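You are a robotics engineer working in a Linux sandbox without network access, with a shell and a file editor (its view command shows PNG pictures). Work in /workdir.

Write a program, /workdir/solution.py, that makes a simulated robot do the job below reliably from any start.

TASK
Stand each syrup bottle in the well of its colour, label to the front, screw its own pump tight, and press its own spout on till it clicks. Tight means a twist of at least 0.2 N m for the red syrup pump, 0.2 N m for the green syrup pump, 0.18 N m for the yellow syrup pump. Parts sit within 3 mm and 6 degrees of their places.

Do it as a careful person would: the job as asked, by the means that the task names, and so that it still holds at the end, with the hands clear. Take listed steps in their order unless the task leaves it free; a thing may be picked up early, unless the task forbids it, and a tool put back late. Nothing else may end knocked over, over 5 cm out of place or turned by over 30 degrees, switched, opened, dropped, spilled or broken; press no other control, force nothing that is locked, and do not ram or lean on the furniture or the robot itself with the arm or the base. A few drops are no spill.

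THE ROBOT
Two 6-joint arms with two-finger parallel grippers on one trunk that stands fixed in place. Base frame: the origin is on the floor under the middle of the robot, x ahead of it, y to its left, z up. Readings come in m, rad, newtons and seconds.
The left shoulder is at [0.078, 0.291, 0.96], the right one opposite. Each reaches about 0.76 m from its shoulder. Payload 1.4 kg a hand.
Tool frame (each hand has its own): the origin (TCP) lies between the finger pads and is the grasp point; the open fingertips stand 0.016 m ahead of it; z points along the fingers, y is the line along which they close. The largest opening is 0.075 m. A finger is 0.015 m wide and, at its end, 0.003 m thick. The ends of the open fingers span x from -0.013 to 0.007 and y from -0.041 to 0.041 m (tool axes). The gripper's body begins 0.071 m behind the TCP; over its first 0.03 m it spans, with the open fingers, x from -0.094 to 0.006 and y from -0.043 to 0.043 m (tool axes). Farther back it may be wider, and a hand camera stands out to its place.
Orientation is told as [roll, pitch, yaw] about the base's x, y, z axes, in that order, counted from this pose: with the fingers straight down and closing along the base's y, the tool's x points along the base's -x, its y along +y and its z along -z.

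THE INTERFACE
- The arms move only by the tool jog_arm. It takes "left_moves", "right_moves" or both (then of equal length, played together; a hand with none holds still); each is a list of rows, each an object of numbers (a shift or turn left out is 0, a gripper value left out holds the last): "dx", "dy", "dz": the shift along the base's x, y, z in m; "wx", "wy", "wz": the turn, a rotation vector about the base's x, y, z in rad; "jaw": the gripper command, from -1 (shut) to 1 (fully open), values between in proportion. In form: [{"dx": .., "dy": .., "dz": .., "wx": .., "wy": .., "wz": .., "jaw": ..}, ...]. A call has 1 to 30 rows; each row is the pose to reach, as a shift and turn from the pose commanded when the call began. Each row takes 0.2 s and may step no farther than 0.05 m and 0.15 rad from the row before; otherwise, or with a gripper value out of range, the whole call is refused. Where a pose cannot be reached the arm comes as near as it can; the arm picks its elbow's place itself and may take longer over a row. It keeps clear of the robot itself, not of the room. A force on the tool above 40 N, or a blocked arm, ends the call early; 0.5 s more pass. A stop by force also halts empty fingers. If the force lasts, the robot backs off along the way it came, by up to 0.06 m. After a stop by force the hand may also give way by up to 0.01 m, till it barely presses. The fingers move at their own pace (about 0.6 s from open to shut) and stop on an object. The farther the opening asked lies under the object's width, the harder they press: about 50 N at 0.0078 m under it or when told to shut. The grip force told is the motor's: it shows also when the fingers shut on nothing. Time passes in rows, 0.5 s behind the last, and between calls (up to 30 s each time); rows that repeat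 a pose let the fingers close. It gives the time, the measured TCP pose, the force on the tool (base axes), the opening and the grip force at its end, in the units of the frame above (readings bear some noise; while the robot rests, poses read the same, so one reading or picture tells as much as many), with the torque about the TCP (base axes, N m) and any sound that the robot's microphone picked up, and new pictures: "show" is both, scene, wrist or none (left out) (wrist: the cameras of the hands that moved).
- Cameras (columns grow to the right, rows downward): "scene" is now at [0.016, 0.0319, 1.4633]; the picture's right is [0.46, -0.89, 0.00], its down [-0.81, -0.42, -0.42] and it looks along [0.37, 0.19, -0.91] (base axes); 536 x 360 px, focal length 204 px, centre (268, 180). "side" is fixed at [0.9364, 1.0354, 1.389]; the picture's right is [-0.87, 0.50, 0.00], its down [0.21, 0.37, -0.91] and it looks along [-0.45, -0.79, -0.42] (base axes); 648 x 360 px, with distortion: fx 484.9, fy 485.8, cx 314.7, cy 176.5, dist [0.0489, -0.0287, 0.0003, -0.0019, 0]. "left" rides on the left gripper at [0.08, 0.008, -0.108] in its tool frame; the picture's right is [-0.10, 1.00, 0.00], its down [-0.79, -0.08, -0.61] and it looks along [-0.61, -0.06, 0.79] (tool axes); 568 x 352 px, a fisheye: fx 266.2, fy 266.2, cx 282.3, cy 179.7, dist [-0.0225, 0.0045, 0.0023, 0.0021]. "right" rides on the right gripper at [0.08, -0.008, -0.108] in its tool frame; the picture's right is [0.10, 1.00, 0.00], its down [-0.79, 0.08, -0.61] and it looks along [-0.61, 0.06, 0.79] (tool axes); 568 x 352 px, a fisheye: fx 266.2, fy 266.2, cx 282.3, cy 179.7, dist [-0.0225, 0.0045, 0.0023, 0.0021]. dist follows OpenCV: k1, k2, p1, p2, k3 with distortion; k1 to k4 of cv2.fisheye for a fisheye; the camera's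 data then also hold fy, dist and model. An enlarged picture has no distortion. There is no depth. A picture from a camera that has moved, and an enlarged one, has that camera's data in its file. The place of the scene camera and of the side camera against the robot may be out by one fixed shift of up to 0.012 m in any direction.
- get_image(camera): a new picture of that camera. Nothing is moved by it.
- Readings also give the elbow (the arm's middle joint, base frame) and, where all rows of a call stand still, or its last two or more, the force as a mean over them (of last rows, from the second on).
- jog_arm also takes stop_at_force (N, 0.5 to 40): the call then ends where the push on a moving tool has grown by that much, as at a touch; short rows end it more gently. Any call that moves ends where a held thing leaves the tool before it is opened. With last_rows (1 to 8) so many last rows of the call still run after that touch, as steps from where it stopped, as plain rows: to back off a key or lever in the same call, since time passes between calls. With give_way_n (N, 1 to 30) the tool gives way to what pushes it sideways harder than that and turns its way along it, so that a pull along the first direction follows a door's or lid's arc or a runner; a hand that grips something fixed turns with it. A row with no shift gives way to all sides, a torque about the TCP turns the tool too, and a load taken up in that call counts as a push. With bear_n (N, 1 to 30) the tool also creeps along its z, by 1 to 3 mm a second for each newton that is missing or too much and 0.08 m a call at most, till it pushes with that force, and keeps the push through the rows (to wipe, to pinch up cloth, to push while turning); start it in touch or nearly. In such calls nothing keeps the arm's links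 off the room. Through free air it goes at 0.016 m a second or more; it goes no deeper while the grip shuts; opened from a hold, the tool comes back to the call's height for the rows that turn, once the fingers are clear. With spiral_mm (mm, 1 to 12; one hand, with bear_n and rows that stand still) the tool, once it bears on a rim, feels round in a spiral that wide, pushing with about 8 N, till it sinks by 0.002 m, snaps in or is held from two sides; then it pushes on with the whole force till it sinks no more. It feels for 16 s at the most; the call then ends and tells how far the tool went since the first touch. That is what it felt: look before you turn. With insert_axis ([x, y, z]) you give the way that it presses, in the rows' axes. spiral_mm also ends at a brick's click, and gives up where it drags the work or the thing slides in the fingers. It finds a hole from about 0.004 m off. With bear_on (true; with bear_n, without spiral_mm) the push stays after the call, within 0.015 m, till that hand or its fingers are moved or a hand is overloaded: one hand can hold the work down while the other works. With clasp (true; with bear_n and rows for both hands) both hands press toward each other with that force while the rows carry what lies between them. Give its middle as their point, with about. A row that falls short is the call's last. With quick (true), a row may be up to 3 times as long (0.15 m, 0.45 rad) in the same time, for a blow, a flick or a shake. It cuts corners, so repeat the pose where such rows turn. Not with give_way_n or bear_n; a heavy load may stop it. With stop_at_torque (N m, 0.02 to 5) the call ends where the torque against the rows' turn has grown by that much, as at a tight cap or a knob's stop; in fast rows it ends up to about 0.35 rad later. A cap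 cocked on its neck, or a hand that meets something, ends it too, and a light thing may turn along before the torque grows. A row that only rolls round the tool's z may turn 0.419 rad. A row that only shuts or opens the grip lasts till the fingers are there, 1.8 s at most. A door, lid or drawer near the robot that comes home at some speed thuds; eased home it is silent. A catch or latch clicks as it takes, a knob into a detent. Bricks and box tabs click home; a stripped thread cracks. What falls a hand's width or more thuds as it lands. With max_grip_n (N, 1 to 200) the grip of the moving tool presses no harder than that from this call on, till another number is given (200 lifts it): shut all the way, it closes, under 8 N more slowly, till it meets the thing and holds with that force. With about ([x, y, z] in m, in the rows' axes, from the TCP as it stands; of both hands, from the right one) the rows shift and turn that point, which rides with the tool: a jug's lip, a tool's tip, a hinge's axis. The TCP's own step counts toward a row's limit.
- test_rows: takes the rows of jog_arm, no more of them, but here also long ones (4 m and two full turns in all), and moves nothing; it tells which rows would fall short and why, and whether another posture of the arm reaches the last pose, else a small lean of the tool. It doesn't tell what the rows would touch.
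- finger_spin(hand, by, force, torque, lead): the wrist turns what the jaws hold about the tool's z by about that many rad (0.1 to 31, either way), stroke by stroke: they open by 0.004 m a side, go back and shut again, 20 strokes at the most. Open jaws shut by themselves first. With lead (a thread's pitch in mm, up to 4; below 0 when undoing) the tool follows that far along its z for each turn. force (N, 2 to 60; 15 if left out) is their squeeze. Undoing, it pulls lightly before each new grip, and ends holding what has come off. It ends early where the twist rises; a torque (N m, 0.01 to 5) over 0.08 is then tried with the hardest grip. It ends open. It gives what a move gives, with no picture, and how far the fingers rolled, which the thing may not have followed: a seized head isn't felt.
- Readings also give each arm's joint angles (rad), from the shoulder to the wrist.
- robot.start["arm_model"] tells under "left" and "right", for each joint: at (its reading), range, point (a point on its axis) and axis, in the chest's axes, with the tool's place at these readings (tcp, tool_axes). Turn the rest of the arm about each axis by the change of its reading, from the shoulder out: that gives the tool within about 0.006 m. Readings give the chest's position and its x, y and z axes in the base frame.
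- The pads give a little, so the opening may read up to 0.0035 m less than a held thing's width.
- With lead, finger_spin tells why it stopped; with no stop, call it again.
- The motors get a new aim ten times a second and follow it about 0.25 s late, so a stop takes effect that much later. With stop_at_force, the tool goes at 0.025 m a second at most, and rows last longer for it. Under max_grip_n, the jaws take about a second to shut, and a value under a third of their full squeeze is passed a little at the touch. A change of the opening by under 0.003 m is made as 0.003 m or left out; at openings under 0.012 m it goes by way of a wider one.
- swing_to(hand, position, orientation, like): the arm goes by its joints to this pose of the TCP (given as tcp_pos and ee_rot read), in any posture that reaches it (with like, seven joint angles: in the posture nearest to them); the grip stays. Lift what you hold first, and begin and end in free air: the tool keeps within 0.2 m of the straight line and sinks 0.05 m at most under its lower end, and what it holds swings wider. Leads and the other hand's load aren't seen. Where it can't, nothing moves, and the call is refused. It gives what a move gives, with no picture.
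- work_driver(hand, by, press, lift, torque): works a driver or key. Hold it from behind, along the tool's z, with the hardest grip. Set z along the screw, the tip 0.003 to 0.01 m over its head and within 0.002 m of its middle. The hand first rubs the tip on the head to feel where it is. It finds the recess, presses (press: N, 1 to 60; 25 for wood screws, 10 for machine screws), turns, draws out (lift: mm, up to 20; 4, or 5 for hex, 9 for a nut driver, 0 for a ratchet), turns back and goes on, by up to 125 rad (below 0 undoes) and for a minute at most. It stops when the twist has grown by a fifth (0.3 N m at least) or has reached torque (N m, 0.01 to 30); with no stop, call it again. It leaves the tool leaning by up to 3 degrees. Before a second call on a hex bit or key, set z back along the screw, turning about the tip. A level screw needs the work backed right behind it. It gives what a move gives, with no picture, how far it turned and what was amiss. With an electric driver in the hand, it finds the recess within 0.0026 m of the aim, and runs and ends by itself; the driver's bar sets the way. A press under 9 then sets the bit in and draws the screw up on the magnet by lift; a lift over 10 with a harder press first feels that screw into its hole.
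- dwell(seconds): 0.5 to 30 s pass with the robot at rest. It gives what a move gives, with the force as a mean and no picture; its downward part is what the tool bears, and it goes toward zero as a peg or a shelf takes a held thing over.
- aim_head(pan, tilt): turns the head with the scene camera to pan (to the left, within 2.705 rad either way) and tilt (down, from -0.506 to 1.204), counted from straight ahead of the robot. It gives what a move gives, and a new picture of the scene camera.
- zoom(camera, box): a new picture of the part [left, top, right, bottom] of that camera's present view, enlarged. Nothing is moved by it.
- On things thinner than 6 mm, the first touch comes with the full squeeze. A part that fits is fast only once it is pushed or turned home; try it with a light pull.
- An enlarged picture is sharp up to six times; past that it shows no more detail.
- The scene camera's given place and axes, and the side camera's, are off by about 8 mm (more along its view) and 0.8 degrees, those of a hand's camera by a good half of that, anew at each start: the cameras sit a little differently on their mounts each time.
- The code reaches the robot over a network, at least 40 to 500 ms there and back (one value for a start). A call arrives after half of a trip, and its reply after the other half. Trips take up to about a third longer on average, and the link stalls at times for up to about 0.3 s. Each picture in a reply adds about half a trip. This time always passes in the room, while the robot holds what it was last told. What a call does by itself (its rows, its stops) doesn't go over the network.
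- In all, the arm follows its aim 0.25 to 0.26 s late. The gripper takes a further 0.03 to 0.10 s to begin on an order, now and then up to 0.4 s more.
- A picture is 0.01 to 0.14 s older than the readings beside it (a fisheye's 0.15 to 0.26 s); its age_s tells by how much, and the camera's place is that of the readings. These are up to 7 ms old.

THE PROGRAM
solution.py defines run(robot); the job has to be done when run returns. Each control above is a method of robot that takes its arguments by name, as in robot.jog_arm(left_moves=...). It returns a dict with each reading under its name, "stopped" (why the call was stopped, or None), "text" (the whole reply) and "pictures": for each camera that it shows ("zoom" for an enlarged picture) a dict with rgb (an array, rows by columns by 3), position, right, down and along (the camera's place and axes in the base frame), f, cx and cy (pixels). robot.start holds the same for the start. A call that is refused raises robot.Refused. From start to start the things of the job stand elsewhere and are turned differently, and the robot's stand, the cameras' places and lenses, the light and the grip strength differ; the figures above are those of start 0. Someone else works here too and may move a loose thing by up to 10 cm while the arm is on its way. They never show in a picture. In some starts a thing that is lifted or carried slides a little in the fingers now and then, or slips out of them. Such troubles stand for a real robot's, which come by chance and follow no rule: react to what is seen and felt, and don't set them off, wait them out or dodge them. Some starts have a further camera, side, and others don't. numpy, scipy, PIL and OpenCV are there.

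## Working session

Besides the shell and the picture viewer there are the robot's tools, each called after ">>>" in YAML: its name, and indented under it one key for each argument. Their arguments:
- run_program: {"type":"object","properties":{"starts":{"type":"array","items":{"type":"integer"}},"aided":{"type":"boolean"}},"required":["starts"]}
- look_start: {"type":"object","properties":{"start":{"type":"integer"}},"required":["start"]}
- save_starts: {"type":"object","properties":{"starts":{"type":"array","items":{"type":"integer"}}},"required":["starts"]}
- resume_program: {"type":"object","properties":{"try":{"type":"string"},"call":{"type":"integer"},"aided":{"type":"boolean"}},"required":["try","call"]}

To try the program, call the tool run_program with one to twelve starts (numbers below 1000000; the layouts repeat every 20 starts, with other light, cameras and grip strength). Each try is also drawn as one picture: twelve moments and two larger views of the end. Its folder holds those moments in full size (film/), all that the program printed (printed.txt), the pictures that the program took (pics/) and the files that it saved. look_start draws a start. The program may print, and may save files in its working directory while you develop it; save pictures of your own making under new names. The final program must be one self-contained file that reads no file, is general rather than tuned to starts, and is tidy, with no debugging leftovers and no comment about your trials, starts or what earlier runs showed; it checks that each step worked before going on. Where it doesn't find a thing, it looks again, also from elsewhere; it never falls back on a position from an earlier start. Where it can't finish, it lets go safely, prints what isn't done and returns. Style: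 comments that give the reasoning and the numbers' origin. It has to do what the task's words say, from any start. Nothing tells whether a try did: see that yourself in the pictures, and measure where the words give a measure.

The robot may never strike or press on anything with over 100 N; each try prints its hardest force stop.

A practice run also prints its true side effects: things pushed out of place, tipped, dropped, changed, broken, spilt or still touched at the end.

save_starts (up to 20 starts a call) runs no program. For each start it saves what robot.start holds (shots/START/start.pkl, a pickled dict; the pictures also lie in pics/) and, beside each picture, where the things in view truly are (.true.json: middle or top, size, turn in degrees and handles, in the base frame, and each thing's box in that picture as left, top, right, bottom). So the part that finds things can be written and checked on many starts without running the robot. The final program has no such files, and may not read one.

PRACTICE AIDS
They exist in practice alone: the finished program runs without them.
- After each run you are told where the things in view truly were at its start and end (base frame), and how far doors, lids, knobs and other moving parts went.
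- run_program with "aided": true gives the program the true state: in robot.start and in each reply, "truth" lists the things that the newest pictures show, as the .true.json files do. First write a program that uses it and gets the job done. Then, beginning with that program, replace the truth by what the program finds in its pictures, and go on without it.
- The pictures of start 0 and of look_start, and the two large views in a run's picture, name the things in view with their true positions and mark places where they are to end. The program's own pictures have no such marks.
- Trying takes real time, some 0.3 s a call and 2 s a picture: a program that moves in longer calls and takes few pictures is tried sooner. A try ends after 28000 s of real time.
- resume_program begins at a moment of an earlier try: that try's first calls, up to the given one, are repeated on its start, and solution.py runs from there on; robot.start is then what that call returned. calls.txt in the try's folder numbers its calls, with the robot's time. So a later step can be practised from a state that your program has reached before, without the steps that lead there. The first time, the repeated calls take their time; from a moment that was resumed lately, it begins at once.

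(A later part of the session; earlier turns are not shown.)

```bash
cd /workdir; cat src/i_skills.py src/j_job.py
```

```text
# ---------------------------------------------------------------- putting things in their places

# The pumps need 0.2 N m, the joints' friction may add 0.15 to the reading, and at about 0.9
# the stand begins to turn on the table.
TWIST = 0.55


def touch_down(hands, arm, pose):
    """Lowers the load until it touches the top on which it would have this pose, and lets go."""
    def lowest(pose):
        return carry(pose, arm.load.points)[:, 2].min()

    # Friction in the joints may feign one touch, but not two at the same height.
    for _ in range(6):
        before = lowest(arm.load_pose)
        if not arm.shift((lowest(pose) - 30 * MM - before) * UP, 1.5 * MM, stop_at_force=6):
            break
        if before - lowest(arm.load_pose) < 1.5 * MM:
            resting = level(arm.load_pose, pose)
            return hands.let_go(arm, raised(resting, lowest(pose) - lowest(resting)))
    raise Setback(f"{arm.load} finds nothing to rest on")


def set_down(hands, arm, rest):
    """Puts the load on the table or a tray."""
    stand = hands.bench.stand
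    hover = raised(rest.pose, 40 * MM) @ inverse(arm.hold)
    hands.travel(arm, backed(hover, LOOK_BACK / 2))
    if stand.known and hands.doubted is not stand and arm.sees(arm.pose, stand.spots) > 0.4:
        hands.first_look(arm, stand)
    else:
        hands.picture(arm, [], 18 * MM)
    hands.travel(arm, raised(rest.pose, 25 * MM) @ inverse(arm.hold), 10 * MM)
    touch_down(hands, arm, rest.pose)


def into_well(hands, arm, rest):
    """Lowers a bottle into its well, one corner first.

    The well leaves less than 1 mm of play, which the arm can't hit. A leaning bottle's lowest
    corner goes in with room to spare; it is drawn into the well's corner, and there set upright.
    """
    bottle, stand = arm.load, rest.seat

    def hand(corner, lean, inset, depth):
        """The lowest corner lies `inset` mm inside the well's corner and `depth` mm under its rim."""
        foot = corner * BOTTLE_WIDTH / 2
        leaning = turn(lean * DEG * unit(np.cross(UP, corner)))
        return (rest.pose @ frame(foot - corner * inset * MM + (WELL_DEPTH - depth * MM) * UP, leaning)
                @ frame(-foot) @ inverse(arm.hold))

    def ease(corner):
        poses = np.array([hand(corner, 13, -3, 6), hand(corner, 13, 15, -28)])
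        gap = gaps(hands.bench.columns(), poses, hand_balls(arm.opening)).min()
        # A corner on the arm's side needs the least reach.
        return (min(arm.room(poses).min() / (10 * DEG), gap / (10 * MM), 1)
                - 0.1 * corner @ heading(azimuth_of(inverse(arm.hold))))

    corners = sorted(box((-1, 1), (-1, 1), (0,)), key=ease, reverse=True)
    corners = corners[:1] + [corner for corner in corners[1:] if ease(corner) > 0.3]
    hands.draw_near(arm, stand, hand(corners[0], 13, 15, -28), raised(rest.pose, WELL_DEPTH)[:3, 3])
    for corner in (corners * 3)[:3]:
        for station in ((13, 15, -22), (13, 15, -10), (13, 8.5, -3)):
            arm.move([hand(corner, *station)], 3 * MM, stop_at_force=12)
            hands.look(arm, stand)
        bottle.seat = stand
        # At 13 degrees, the two corners beside the lowest are in from a depth of 8 mm on. The
        # aim lies 11 mm beyond the well's corner, as the wrist's play takes up to 7 mm of that.
        for stages in ([(13, 3.5, 2), (13, -11, 6)], [(13, -11, 14)], [(6, -11, 19)], [(1, -6, 24)],
                       [(0, 0, 33)]):
            if arm.move([hand(corner, *stage) for stage in stages], 1.5 * MM, True, stop_at_force=12):
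                break
        hands.look(arm, stand)
        distance, angle = apart(arm.load_pose, rest.pose)
        if distance < 8 * MM and angle < 8 * DEG:
            break
        hands.lift(arm)
    else:
        raise Setback(f"{bottle} has caught on its well")
    hands.let_go(arm, rest.pose, stand)
    hands.inspect(arm, bottle)
    if apart(bottle.pose, rest.pose)[0] > 3 * MM:
        raise Setback(f"{bottle} does not stand on the floor of its well")
    bottle.put(rest.pose, stand)
    bottle.fast = True


def into_hole(hands, arm, rest):
    """Threads a pump's tube into a bottle or the rack, and lets the collar come to rest."""
    pump, seat = arm.load, rest.seat
    mouth = BOTTLE_HEIGHT - PUMP_LOOSE if seat.kind == "bottle" else 0
    spot = raised(rest.pose, mouth)[:3, 3]
    way = way_out(arm, rest.pose, spot)

    def hand(height):
        return way(height) @ inverse(arm.hold)

    def miss():
        return rest.pose[:3, 3] - arm.load_pose[:3, 3]

    hands.draw_near(arm, seat, hand(mouth + TUBE_LENGTH + 22 * MM), spot)
    arm.move([hand(mouth + TUBE_LENGTH + 8 * MM)], 3 * MM)
    if arm.sees(arm.pose, spot[None]):
        hands.look(arm, seat)
    arm.settle(hand(mouth + TUBE_LENGTH + 8 * MM), 2.5 * MM)
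    pump.seat, arm.way = seat, way
    # The pump's thick body enters from 30 mm on.
    for heights in ((85, 65), (50, 35), (20,)):
        if arm.move([hand(height * MM) for height in heights], 5 * MM, stop_at_force=8):
            raise Setback(f"{pump} has met something on its way into {seat}")
        hands.look(arm, seat)
    # The collar goes over the neck from 6 mm on, if it is within 2 mm of the middle. Hardly lower,
    # it may catch the thread and would lift the bottle, so in doubt it is left where it is.
    for attempt in range(3):
        if attempt:
            arm.move([hand(18 * MM)], 3 * MM)
            hands.glance(arm, seat)
        for height in (13 * MM, 8.5 * MM):
            arm.shift(way(height)[:3, 3] - arm.load_pose[:3, 3], 2 * MM)
            hands.glance(arm, seat)
        arm.shift(0.5 * miss() * [1, 1, 0] - 13 * MM * UP, 1 * MM, stop_at_force=8)
        hands.glance(arm, seat)
        if -miss()[2] < 3.5 * MM:
            break
    if -miss()[2] > 10 * MM:
        raise Setback(f"{pump} has caught on {seat}")
    hands.let_go(arm, rest.pose, seat)


def tighten(hands, pump):
    """Screws a pump down stroke by stroke, until it is low enough and bears the twist."""
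    arm, tilt, first, last = best_stroke(hands.arms, pump, hands.bench.columns(pump))
    stations, drifts = np.linspace(last, first, 3), np.zeros((3, 6))

    def hand(azimuth, down=0.0):
        drift = np.array([np.interp(azimuth, stations, values) for values in drifts.T])
        return nudged(frame(pump.pose[:3, 3] - down * UP) @ grip_on("pump", azimuth, tilt), drift)

    def now():
        return first + wrap(azimuth_of(arm.pose) - first)

    def sweep(end, step, down=0.0, touching=True, **options):
        azimuths = np.linspace(now(), end, int(abs(end - now()) / step) + 2)[1:]
        return arm.move([hand(azimuth, down) for azimuth in azimuths], 25 * MM, touching, **options)

    def regrip():
        arm.grip(COLLAR_WIDTH + GAP)
        sweep(first, 7 * DEG, touching=False)
        hands.inspect(arm, pump)
        arm.settle(hand(first), 1.5 * MM)

    def twist_home():
        """Each 1.5 degrees past the thread's end wind the soft wrist up by about 0.18 N m."""
        for azimuth in np.arange(now(), last - 3 * DEG, -1.5 * DEG)[1:12]:
            arm.move([hand(azimuth, 1.5 * MM)], touching=True)
            if arm.torque[2] > TWIST:
                return True
        return False

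    hands.approach(arm, pump, inverse(pump.pose) @ hand(first))
    # The arm's error drifts by up to 10 mm along a stroke, which would lift the bottle. A stroke
    # with open fingers measures that. Only the turn about the pump is left as it comes.
    needs = np.zeros((2, 6))
    for k in (1, 0):
        sweep(stations[k], 5 * DEG)
        hands.look(arm, pump)
        needs[k] = offset(arm.pose, arm.command)
    regrip()
    drifts[:2, :5] = (needs - (arm.lag - arm.error))[:, :5]
    # The thread takes three turns, and up to one more to catch.
    for stroke in range(int(5 * 2 * np.pi / (first - last))):
        hands.clasp(arm, pump)
        # A light push keeps the collar on the thread, which sinks by 0.7 mm a stroke at most.
        bears = sweep(last, 3.2 * DEG, 1.5 * MM, stop_at_torque=0.25) and twist_home()
        regrip()
        if bears and pump.local[2, 3] < PUMP_TIGHT + 2 * MM:
            pump.local[:3, 3], pump.fast = PUMP_TIGHT * UP, True
            return hands.back_off(arm)
        if bears:
            # Stiff while still high, it is cross-threaded: turned back, it can catch anew.
            for _ in range(stroke + 2):
                sweep(last, 7 * DEG)
                hands.clasp(arm, pump)
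                sweep(first, 3.2 * DEG)
                regrip()
            raise Setback(f"{pump} has jammed on its thread")
    raise Setback(f"{pump} does not come tight")


def onto_stem(hands, arm, rest):
    """Sets a spout on its stem and presses it home. It finds the stem from 1.5 mm off at most."""
    spout, pump = arm.load, rest.seat

    def hand(height):
        return raised(rest.pose, height) @ inverse(arm.hold)

    def lower(height, pace):
        arm.shift(raised(rest.pose, height)[:3, 3] - arm.load_pose[:3, 3], pace)

    def miss():
        return offset(rest.pose, arm.load_pose)

    hands.draw_near(arm, pump, hand(40 * MM), rest.pose[:3, 3])
    spout.seat = pump
    for _ in range(6):
        arm.move([hand(28 * MM)], 3 * MM)
        hands.look(arm, pump)
        # The stem's tip stands 9.7 mm over the spout's place.
        for height in (19 * MM, 12.5 * MM):
            lower(height, 2 * MM)
            hands.look(arm, pump)
        if np.linalg.norm(miss()[3:]) > 3 * DEG:
            continue
        lower(5 * MM, 1 * MM)
        arm.push(arm.command, 8)
        hands.look(arm, pump)
        if miss()[2] < 4 * MM:
            break
    else:
        raise Setback(f"{spout} does not find its stem")
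    press_home(hands, arm, rest)


def press_home(hands, arm, rest):
    """Presses a spout, which sits about 1 mm high on its stem, until it clicks."""
    spout, slack, arm.sounds = arm.load, arm.slack, []
    for force in range(10, 35, 4):
        arm.push(slack, force)
        if "snap" in arm.sounds or arm.force[2] > 33:
            break
    # Without some push left, the hand would spring back and lift the bottle by the spout.
    arm.push(slack, 4)
    spout.fast = "snap" in arm.sounds
    hands.let_go(arm, rest.pose, rest.seat)
    hands.inspect(arm, spout)
    if not spout.fast:
        raise Setback(f"{spout} does not click")
    distance, angle = apart(spout.pose, rest.pose)
    if distance > 3 * MM or angle > 6 * DEG:
        print(f"{spout} has clicked, but seems {distance / MM:.0f} mm and {angle / DEG:.0f} degrees off")
# ---------------------------------------------------------------- the job

MOST_SETBACKS = 8       # for one part


class Job:
    def __init__(self, robot):
        self.robot, self.bench = robot, Bench()
        self.hands = Hands(robot, self.bench)
        self.wide = None        # the head's whole view
        self.views = None       # its enlargements, as last taken with both hands empty
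        self.lost = None

    def holder(self):
        return next((arm for arm in self.hands.arms if arm.load), None)

    def head_views(self):
        """Three overlapping enlargements of the work area."""
        views = []
        for y in np.linspace(*WORK_AREA[:, 1], 5)[1:4]:
            corners = self.wide.pixels(box(WORK_AREA[:, 0], (y - 0.16, y + 0.16), (TABLE, TABLE + 0.14)))
            views.append(enlarged(self.robot, "scene", np.maximum(corners.min(0), 0),
                                  np.minimum(corners.max(0), self.wide.size)))
        return views

    def survey(self):
        """Finds every loose thing anew, as someone may have moved it."""
        bench = self.bench
        for arm in self.hands.arms:
            self.hands.park(arm)
        views, lost, self.lost = self.head_views(), self.lost, None
        doubted = [lost, lost.base] if lost else []
        if self.holder():
            loose = [bench.stand]       # the waiting arm hides much of the rest
        else:
            self.views = views
            if lost and lost.seat and not lost.fast:
                lost.put(None)
            loose = [thing for thing in bench.things if not thing.seat]
        last = {thing: [Rest(thing.pose, None)] for thing in loose if thing.known}
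        for thing in last:
            if thing in doubted or not bench.track(views, thing):
                thing.put(None)
        for thing in loose:
            if not thing.known and not bench.seek(views, thing, last.get(thing, [])):
                if thing is bench.rack and thing in last:
                    thing.put(last[thing][0].pose)      # once empty, it has no colour to go by
        for thing in loose:
            if not thing.known and not self.holder():
                if not (thing.kind == "bottle" and self.seek_glass(views, thing)):
                    self.look_around(thing)
        if bench.extent is None:
            bench.extent = cv2.convexHull(np.float32([s[:2] for t in bench.standing for s in t.spots]))

    def hand_views(self, middle):
        """Views of a place by the nearer hand's camera: from as far round either side as the arm
        reaches, and from straight ahead."""
        bench, hands = self.bench, self.hands
        arm = min(hands.arms, key=lambda arm: np.linalg.norm(arm.base - middle))
        for asides in (range(-100, -30, 10), range(100, 30, -10), (0,)):
            azimuths = bearing(arm, frame(middle)) + np.radians(asides)
            poses = np.array([frame(middle + 0.22 * UP - back * heading(azimuth), hand_axes(azimuth, 15 * DEG))
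                              for azimuth in azimuths for back in (0.14, 0.08)])
            for pose in poses[arm.room(poses) > LEAST_ROOM][:1]:
                hands.travel(arm, pose)
                guides = [other for other in bench.standing if not other.seat and other.kind != "spout"
                          and arm.sees(pose, other.spots) > 0.7]
                if guides:
                    hands.doubted = max(guides, key=lambda other: arm.sees(pose, other.spots))
                    with contextlib.suppress(Lost):
                        hands.first_look(arm, hands.doubted)
                view = arm.view(middle + box((-0.13, 0.13), (-0.13, 0.13), (0, 0.12)), 0)
                hands.park(arm)
                yield view

    def seek_glass(self, views, bottle):
        """Looks for a bottle that turns its label away from the head."""
        bench, bottle.plain = self.bench, True
        try:
            if bench.seek(views, bottle):
                bench.find_label([central(views, bottle.middle), *self.hand_views(bottle.pose[:3, 3])],
                                 bottle)
        finally:
            bottle.plain = False
        return bottle.known

    def look_around(self, thing):
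        """Looks for a thing with the hands' cameras, beginning near the others of its kind."""
        kin = [other.middle for other in self.bench.standing if other.kind == thing.kind and not other.seat]
        middles = [np.array([0.47, y, TABLE]) for y in (0.35, 0.1, -0.15)]
        middles.sort(key=lambda middle: min([np.linalg.norm(middle - spot) for spot in kin], default=0))
        return any(self.bench.seek([view], thing) for middle in middles for view in self.hand_views(middle))

    def rests(self, part):
        """The places where a part can wait. One that has fallen over may also be laid down again."""
        def turned(places, step, posture=np.eye(4)):
            return [place._replace(local=place.local @ upright((0, 0, 0), yaw * DEG) @ posture)
                    for place in places for yaw in range(0, 360, step)]

        bench, spots = self.bench, self.bench.free_spots(self.views)
        holes = [Rest(hole, bench.rack) for hole in bench.free_holes(part)]
        rests = turned(holes, 15) if part.kind == "pump" else turned(spots, 30)
        if part.lying and spots:
            lying = [rest for posture in part.lying_postures()
                     for rest in turned(spots[::len(spots) // 30 + 1], 30, posture)]
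            # Lying, it takes more room than a free spot is sure to have.
            rests += [rest for rest, gap in zip(lying, bench.room_for(part, lying)) if gap > 30 * MM]
        return rests

    def carry(self, part, goals, rests):
        """Takes a part, unless it is held already, and puts it in the next place on its way."""
        def plan():
            return next_leg(self.hands.arms, part, goals, rests, self.bench.columns(part))

        def deliver(rest):
            skill = {"bottle": into_well, "pump": into_hole, "spout": onto_stem}[part.kind]
            (skill if rest.seat else set_down)(self.hands, leg.arm, rest)

        leg = plan()
        if not leg.arm.load:
            origin = Rest(part.local, part.seat)
            part.failed_ways.append(leg.way)
            self.hands.pick_up(leg.arm, part, leg.grip)
            if leg.arm.slide > 11 * MM:
                deliver(origin)
                raise Setback(f"{part} has slid to the fingertips, and is put back")
            part.failed_ways.pop()
            leg = plan()
        deliver(leg.rest)

    def advance(self, part, setbacks):
        """Takes the next step with a part."""
        if self.lost or not self.holder():
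            self.survey()
        if not self.bench.stand.known or not (part.known or self.holder()):
            raise Setback(f"{part if self.bench.stand.known else self.bench.stand} is not to be seen")
        seated = part.known and part.seat is self.bench.seat_of(part)
        if seated and part.kind == "pump":
            tighten(self.hands, part)
        elif seated and part.kind == "spout":
            # It may have clicked unheard, so it is pressed again rather than lifted.
            rest = Rest(part.local, part.seat)
            leg = next_leg(self.hands.arms, part, [rest], [], self.bench.columns(part))
            self.hands.take(leg.arm, part, leg.grip)
            press_home(self.hands, leg.arm, rest)
        elif self.holder() and setbacks % 2 == 0:
            self.carry(part, self.rests(part), [])      # to take it afresh
        else:
            self.carry(part, self.bench.goals(part), self.rests(part))

    def recover(self, setback):
        print(setback)
        self.lost = setback.thing if isinstance(setback, Lost) else None
        for arm in self.hands.arms:
            with contextlib.suppress(Setback):
                self.hands.back_off(arm)

    def put_away(self):
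        """Sets down what is held: in a proper place or, failing that, under the hand."""
        for _ in range(3):
            if self.holder():
                try:
                    self.carry(self.holder().load, self.rests(self.holder().load), [])
                except Setback as setback:
                    self.recover(setback)
        if self.holder():
            arm = self.holder()
            with contextlib.suppress(Setback):
                self.hands.park(arm)
            with contextlib.suppress(Setback):
                touch_down(self.hands, arm, postures(arm.load)[0])

    def stage(self, kind):
        """Puts all parts of one kind in place, the far ones first, so as not to reach over any."""
        setbacks = {part: 0 for part in self.bench.things
                    if part.kind == kind and (kind == "bottle" or self.bench.seat_of(part).fast)}

        def turn_of(part):
            stand = self.bench.stand
            far = 0 if not stand.known else np.linalg.norm(
                (stand.pose @ well(part.colour))[:2, 3] - (0, -0.3 if kind == "pump" else 0))
            return not any(arm.load is part for arm in self.hands.arms), setbacks[part] // 2, -far

        # Each part takes up to four steps that work.
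        for _ in range(len(setbacks) * (MOST_SETBACKS + 6)):
            waiting = [part for part in setbacks if not part.fast and setbacks[part] < MOST_SETBACKS]
            if not waiting:
                break
            part = min(waiting, key=turn_of)
            try:
                self.advance(part, setbacks[part])
            except Setback as setback:
                setbacks[part] += 1
                self.recover(setback)
                if setbacks[part] == MOST_SETBACKS:
                    self.put_away()

    def do(self):
        for arm in self.hands.arms:
            self.hands.calibrate(arm)
            self.hands.park(arm)
        self.wide = View(self.robot.aim_head(pan=0.2, tilt=1.0)["pictures"]["scene"])
        self.survey()
        for kind in KINDS:
            self.stage(kind)

    def finish(self):
        self.put_away()
        for arm in self.hands.arms:
            with contextlib.suppress(Setback):
                self.hands.back_off(arm)
                self.hands.park(arm)
        undone = [str(part) for part in self.bench.parts.values() if not part.fast]
        print("Not in place: " + ", ".join(undone) if undone else "All three bottles are done.")


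def run(robot):
    job = Job(robot)
    try:
        job.do()
    except (Setback, robot.Refused) as trouble:
        print(trouble)
    finally:
        job.finish()
```

```bash
cd /workdir; cat dev/harness.py; cat dev/seg.sh; cat dev/ed.py; ls; ls runs 2>/dev/null | tail -30
```

```text
# ======== development harness (not part of the final program)
import pickle, time, traceback, os, sys
from PIL import Image
np.set_printoptions(precision=2, suppress=True, linewidth=200)
LOG = open("log.txt", "w")
TRUTH = {}
N = [0]
JOB = []
_jinit = Job.__init__
def jinit_(s, robot): _jinit(s, robot); JOB.append(s)
Job.__init__ = jinit_
def log(*a): print(*a, file=LOG, flush=True)
class Spy:
    def __init__(s, robot):
        s.r = robot; s.start = robot.start; s.Refused = robot.Refused; s.t = 0
        for t in s.start.get("truth") or []: TRUTH[t["name"]] = t
    def __getattr__(s, name):
        def call(**k):
            r = getattr(s.r, name)(**k); N[0] += 1; s.t = r.get("time_s", s.t); s.last = r
            for t in r.get("truth") or []:
                old = TRUTH.get(t["name"]); TRUTH[t["name"]] = t
                if JOB and old and "corner" not in t["name"]:
                    busy = [x for a in JOB[0].hands.arms for x in (a.load, a.at) if x]
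                    d = np.subtract(t["centre"], old["centre"])
                    if np.linalg.norm(d) > 0.004 and not any(x.kind in t["name"] and x.colour in t["name"] for x in busy if x.colour):
                        log("MOVED", f"#{N[0]}", t["name"], d * 1e3, t["centre"], t.get("tilt"))
            for h in ("left", "right"):
                if h + "_moves" in k:
                    rows = k[h + "_moves"]
                    log(f"  #{N[0]} t{s.t:.0f} {h[0]} n{len(rows)} to", np.array([rows[-1][x] for x in ("dx","dy","dz")]) * 1e3, np.array([rows[-1][x] for x in ("wx","wy","wz")]) / DEG,
                        {a: b for a, b in k.items() if "moves" not in a} or "", "at", np.array(r[h + "_tcp_pos"]) * 1e3, "w%.1f" % (r[h + "_grip_width"] * 1e3), "F", r[h + "_force"], "T", r[h + "_ft_torque"], r["stopped"] or "",
                        {a: b for a, b in r.items() if "sound" in a or "heard" in a} or "")
            return r
        return call
FITS = []
STREAM = open("fits.pkl", "wb")
_find = View.find
def find_(self, shape, expected, free, tries=3000):
    t0 = time.process_time(); f = _find(self, shape, expected, free, tries)
    who = sys._getframe(1); name = (who.f_back.f_back.f_code.co_name if who.f_code.co_name == "fit" else who.f_code.co_name) + " " + str(who.f_locals.get("thing") or who.f_locals.get("load") or "")
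    c = frame(np.vstack([p.points for p in shape if p.paint != 'cover']).mean(0)); d = inverse(expected @ c) @ f.pose @ c if f.pose is not None else np.eye(4)
    log(f"  fit{len(FITS)} #{N[0]} {name} f{self.focal:.0f} score {f.score:.2f} shown {f.shown:.2f} m {f.merit:.2f} d", d[:3, 3] * 1e3, turn_vector(d) / DEG, "%.2fs" % (time.process_time() - t0))
    FITS.append(0)
    if self.n_ not in PICS: PICS[self.n_] = 1; pickle.dump(("pic", self.n_, self.picture_), STREAM)
    pickle.dump(("fit", (self.n_, name, [tuple(p._replace(points=np.float32(p.points))) for p in shape], expected, free, tries, tuple(f), cv2.imencode(".png", self.open)[1])), STREAM); STREAM.flush()
    return f
PICS = {}
_init = View.__init__
def init_(self, picture):
    _init(self, picture); self.n_ = N[0]; self.picture_ = dict(picture, rgb=cv2.imencode(".png", picture["rgb"])[1])
View.find, View.__init__ = find_, init_
def true_pose(t):
    n = t['name']; c = np.array(t['centre']); y = (t['yaw'] + 90) * DEG
    if 'stand' in n: return upright([c[0], c[1], 0.767], y)
    if 'bottle' in n: return upright(c - [0, 0, 0.06], y)
    if 'spout' in n: return upright(c - [0, 0, 0.011] + 0.0145 * heading(y), y)
    return upright(c + [0, 0, 0.026], y)
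def tell(word):
    for n, t in TRUTH.items():
        if word in n: log("  TRUE", n, t.get("centre"), t.get("yaw"), t.get("tilt"), t.get("foot_top_z"), {k: v for k, v in t.items() if k not in "name centre yaw tilt foot_top_z box size".split()} or "")
_print = print
def print(*a, **k):
    _print(*a, **k)
    if "file" not in k: log("SAID", *a)
def traced(name, text):
    f = globals()[name]
    def g(*a, **k):
        log("STEP", name, f"#{N[0]}", text(*a)); return f(*a, **k)
    globals()[name] = g
def grip_text(arm, hand): return f"{arm.side} az {azimuth_of(hand) / DEG:.0f} tilt {tilt_of(hand) / DEG:.0f}"
if "tighten" in globals():
    for n in ("set_down", "into_well", "into_hole", "onto_stem", "press_home"):
        traced(n, lambda h, arm, rest: f"{arm.load} to {rest.seat} {rest.pose[:3, 3] * 1e3} " + grip_text(arm, rest.pose @ inverse(arm.hold)))
    traced("tighten", lambda h, p: str(p))
    _take, _inspect, _look = Hands.take, Hands.inspect, Hands.look
    def take_(s, arm, thing, grip):
        log("STEP take", f"#{N[0]}", thing, thing.pose[:3, 3] * 1e3, grip_text(arm, thing.pose @ grip)); return _take(s, arm, thing, grip)
    def inspect_(s, arm, thing):
        _inspect(s, arm, thing); log("SEEN", thing, thing.local[:3, 3] * 1e3, "yaw %.1f" % (yaw_of(inverse(s.bench.stand.pose) @ thing.pose) / DEG))
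    def look_(s, arm, thing, but=None):
        r = _look(s, arm, thing, but); L = sys._getframe(1).f_locals
        if arm.load and "rest" in L:
            o = offset(L["rest"].pose, arm.load_pose); log("OFF", arm.load, o[:3] * 1e3, o[3:] / DEG, "F", arm.force)
        return r
    _check = Hands.check_load
    def check_(s, arm, view):
        old = arm.hold; _check(s, arm, view); c = frame(KINDS[arm.load.kind].pads * UP); d = inverse(old @ c) @ arm.hold @ c
        if np.linalg.norm(d[:3, 3]) > 0.003 or np.linalg.norm(turn_vector(d)) > 4 * DEG: log("SLID", f"#{N[0]}", arm.load, d[:3, 3] * 1e3, turn_vector(d) / DEG)
    Hands.check_load = check_
    Hands.take, Hands.inspect, Hands.look = take_, inspect_, look_
_run = globals().get("experiment") or run
def run(robot):
    try: _run(Spy(robot))
    except Exception:
        log(traceback.format_exc()); print("CRASH", traceback.format_exc()[-300:])
#!/bin/bash
# seg.sh RUN from to : the log between two call numbers
python3 - "$@" <<'P'
import sys,re,glob
run,a,b=sys.argv[1],int(sys.argv[2]),int(sys.argv[3]); n=0
for l in open(glob.glob(f'/workdir/runs/{run}*/log.txt')[0]):
    m=re.search(r'#(\d+)',l)
    if m: n=int(m.group(1))
    if a<=n<=b and not (' track ' in l or ' seek ' in l):
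        if len(sys.argv)<5: l=re.sub(r' at \[[^]]*\]','',l); l=re.sub(r' T \[[^]]*\]','',l)
        l=re.sub(r' +',' ',l.rstrip()); l=re.sub(r' \d\.\d\ds$','',l); print(l[:210])
P
def sub(f,a,b,n=1):
    f='/workdir/'+f; s=open(f).read(); assert s.count(a)>=1,(f,a); assert n==0 or s.count(a)==n,(f,a,s.count(a)); open(f,'w').write(s.replace(a,b))
def cut(f,a,b,new):
    f='/workdir/'+f; s=open(f).read(); i=s.index(a); j=s.index(b,i) if b else len(s); open(f,'w').write(s[:i]+new+s[j:])
dev
pics
runs
shots
solution.py
src
start0
tmp
043_start27
043_start29
044_start10
044_start13
044_start20
044_start21
044_start22
044_start23
044_start24
044_start25
044_start26
044_start27
044_start28
044_start29
045_start120
045_start121
045_start122
045_start123
045_start124
045_start125
045_start126
045_start127
045_start128
045_start129
045_start130
045_start131
046_start130
047_start126
048_start120
049_start131
```

```bash
cd /workdir; grep -n "STEP\|SAID\|SEEN" runs/045_start120/log.txt | tail -50 | cut -c1-170; cat runs/045_start120/printed.txt | tail -20
```

```text
894:STEP tighten #611 the red pump
919:SEEN the red pump [  0.19   0.29 114.12] yaw 105.0
929:SEEN the red pump [  0.27   0.24 113.49] yaw 105.0
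936:SEEN the red pump [ -0.18  -0.07 112.92] yaw 105.0
943:SEEN the red pump [ -0.35   0.07 112.16] yaw 105.0
950:SEEN the red pump [ -0.14   0.01 111.6 ] yaw 105.0
958:SEEN the red pump [ -0.19   0.02 110.92] yaw 105.0
966:SEEN the red pump [ -0.22   0.16 110.14] yaw 105.0
973:SEEN the red pump [ -0.12   0.01 109.61] yaw 105.0
981:SEEN the red pump [ -0.1   -0.16 109.02] yaw 105.0
988:SEEN the red pump [ -0.18   0.12 108.15] yaw 105.0
996:SEEN the red pump [ -0.19  -0.1  107.66] yaw 105.0
1004:SEEN the red pump [ -0.06  -0.15 107.02] yaw 105.0
1012:SEEN the red pump [ -0.45  -0.06 106.35] yaw 105.0
1019:SEEN the red pump [ -0.15   0.05 105.7 ] yaw 105.0
1038:SEEN the red pump [ -0.23   0.07 105.15] yaw 105.0
1049:SEEN the red pump [ -0.45   0.17 105.1 ] yaw 105.0
1059:STEP take #757 the red spout [384.79 -97.07 734.  ] left az -0 tilt 30
1072:STEP onto_stem #769 the red spout to the red pump [509.93 195.1  878.  ] left az -50 tilt 30
1165:SAID the red spout is not seen in the fingers
1167:STEP onto_stem #801 the red spout to the red pump [509.93 195.1  878.  ] left az -52 tilt 32
1211:SAID the red pump is not where it was
1224:SAID no arm can take the red spout to its place
1225:STEP onto_stem #819 the red spout to the red pump [510.22 195.02 878.  ] left az -55 tilt 54
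1249:SAID the red spout is not seen in the fingers
1250:SAID no arm can take the red spout to its place
1251:STEP onto_stem #823 the red spout to the red pump [510.22 195.02 878.  ] left az -55 tilt 54
1263:SAID the red spout is not seen in the fingers
1264:SAID no arm can take the red spout to its place
1265:STEP onto_stem #825 the red spout to the red pump [510.22 195.02 878.  ] left az -55 tilt 54
1277:SAID the red spout is not seen in the fingers
1278:SAID no arm can take the red spout to its place
1279:SAID no arm can take the red spout to its place
1280:SAID no arm can take the red spout to its place
1328:STEP take #846 the green spout [ 479.68 -110.98  734.  ] left az -96 tilt 40
1351:STEP onto_stem #858 the green spout to the green pump [445.07 140.46 878.  ] left az -50 tilt 39
1385:STEP press_home #876 the green spout to the green pump [445.07 140.46 878.  ] left az -50 tilt 39
1399:SEEN the green spout [-0.18 -0.03 35.33] yaw -0.1
1400:SAID the green spout does not click
1513:STEP take #923 the green spout [444.9  140.28 879.33] left az -10 tilt 30
1521:SAID the stand is not where it was
1573:STEP take #944 the yellow spout [554.14 -97.51 734.  ] left az -19 tilt 50
1587:STEP onto_stem #957 the yellow spout to the yellow pump [379.97  85.78 878.  ] left az -69 tilt 51
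1622:STEP press_home #976 the yellow spout to the yellow pump [379.97  85.78 878.  ] left az -68 tilt 54
1631:SEEN the yellow spout [-0.84 -0.5  33.78] yaw 3.3
1749:STEP take #1018 the green spout [444.94 140.21 879.33] left az -10 tilt 30
1764:STEP press_home #1032 the green spout to the green pump [444.94 140.21 879.33] left az -12 tilt 30
1772:SEEN the green spout [ 0.13 -0.43 34.21] yaw -11.7
1773:SAID the green spout has clicked, but seems 1 mm and 12 degrees off
1775:SAID Not in place: the red spout
no arm can take the red pump to its place
no arm can take the red pump to its place
the red spout is not seen in the fingers
the red pump is not where it was
no arm can take the red spout to its place
the red spout is not seen in the fingers
no arm can take the red spout to its place
the red spout is not seen in the fingers
no arm can take the red spout to its place
the red spout is not seen in the fingers
no arm can take the red spout to its place
no arm can take the red spout to its place
no arm can take the red spout to its place
the green spout does not click
the stand is not where it was
the green spout has clicked, but seems 1 mm and 12 degrees off
Not in place: the red spout
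```

```bash
cd /workdir; for s in 121 122 123 124 125 126 127 128 129 130 131; do echo "== $s"; grep "SAID" runs/045_start$s/log.txt | cut -c1-120 | uniq -c | head -12; done; df -h /workdir | tail -1; du -sh runs
```

```text
== 121
      1 SAID All three bottles are done.
== 122
      1 SAID All three bottles are done.
== 123
      1 SAID All three bottles are done.
== 124
      2 SAID no arm can take the red pump to its place
      1 SAID All three bottles are done.
== 125
      2 SAID the red bottle is not where it was
      1 SAID All three bottles are done.
== 126
      1 SAID All three bottles are done.
== 127
      1 SAID the stand is not where it was
      1 SAID All three bottles are done.
== 128
      1 SAID All three bottles are done.
== 129
      1 SAID All three bottles are done.
== 130
      3 SAID the left arm does not reach far enough
      1 SAID All three bottles are done.
== 131
      8 SAID the green spout is not where it was
      1 SAID Not in place: the green spout
/dev/vda        252G   22G   60G  27% /
21G	runs
```

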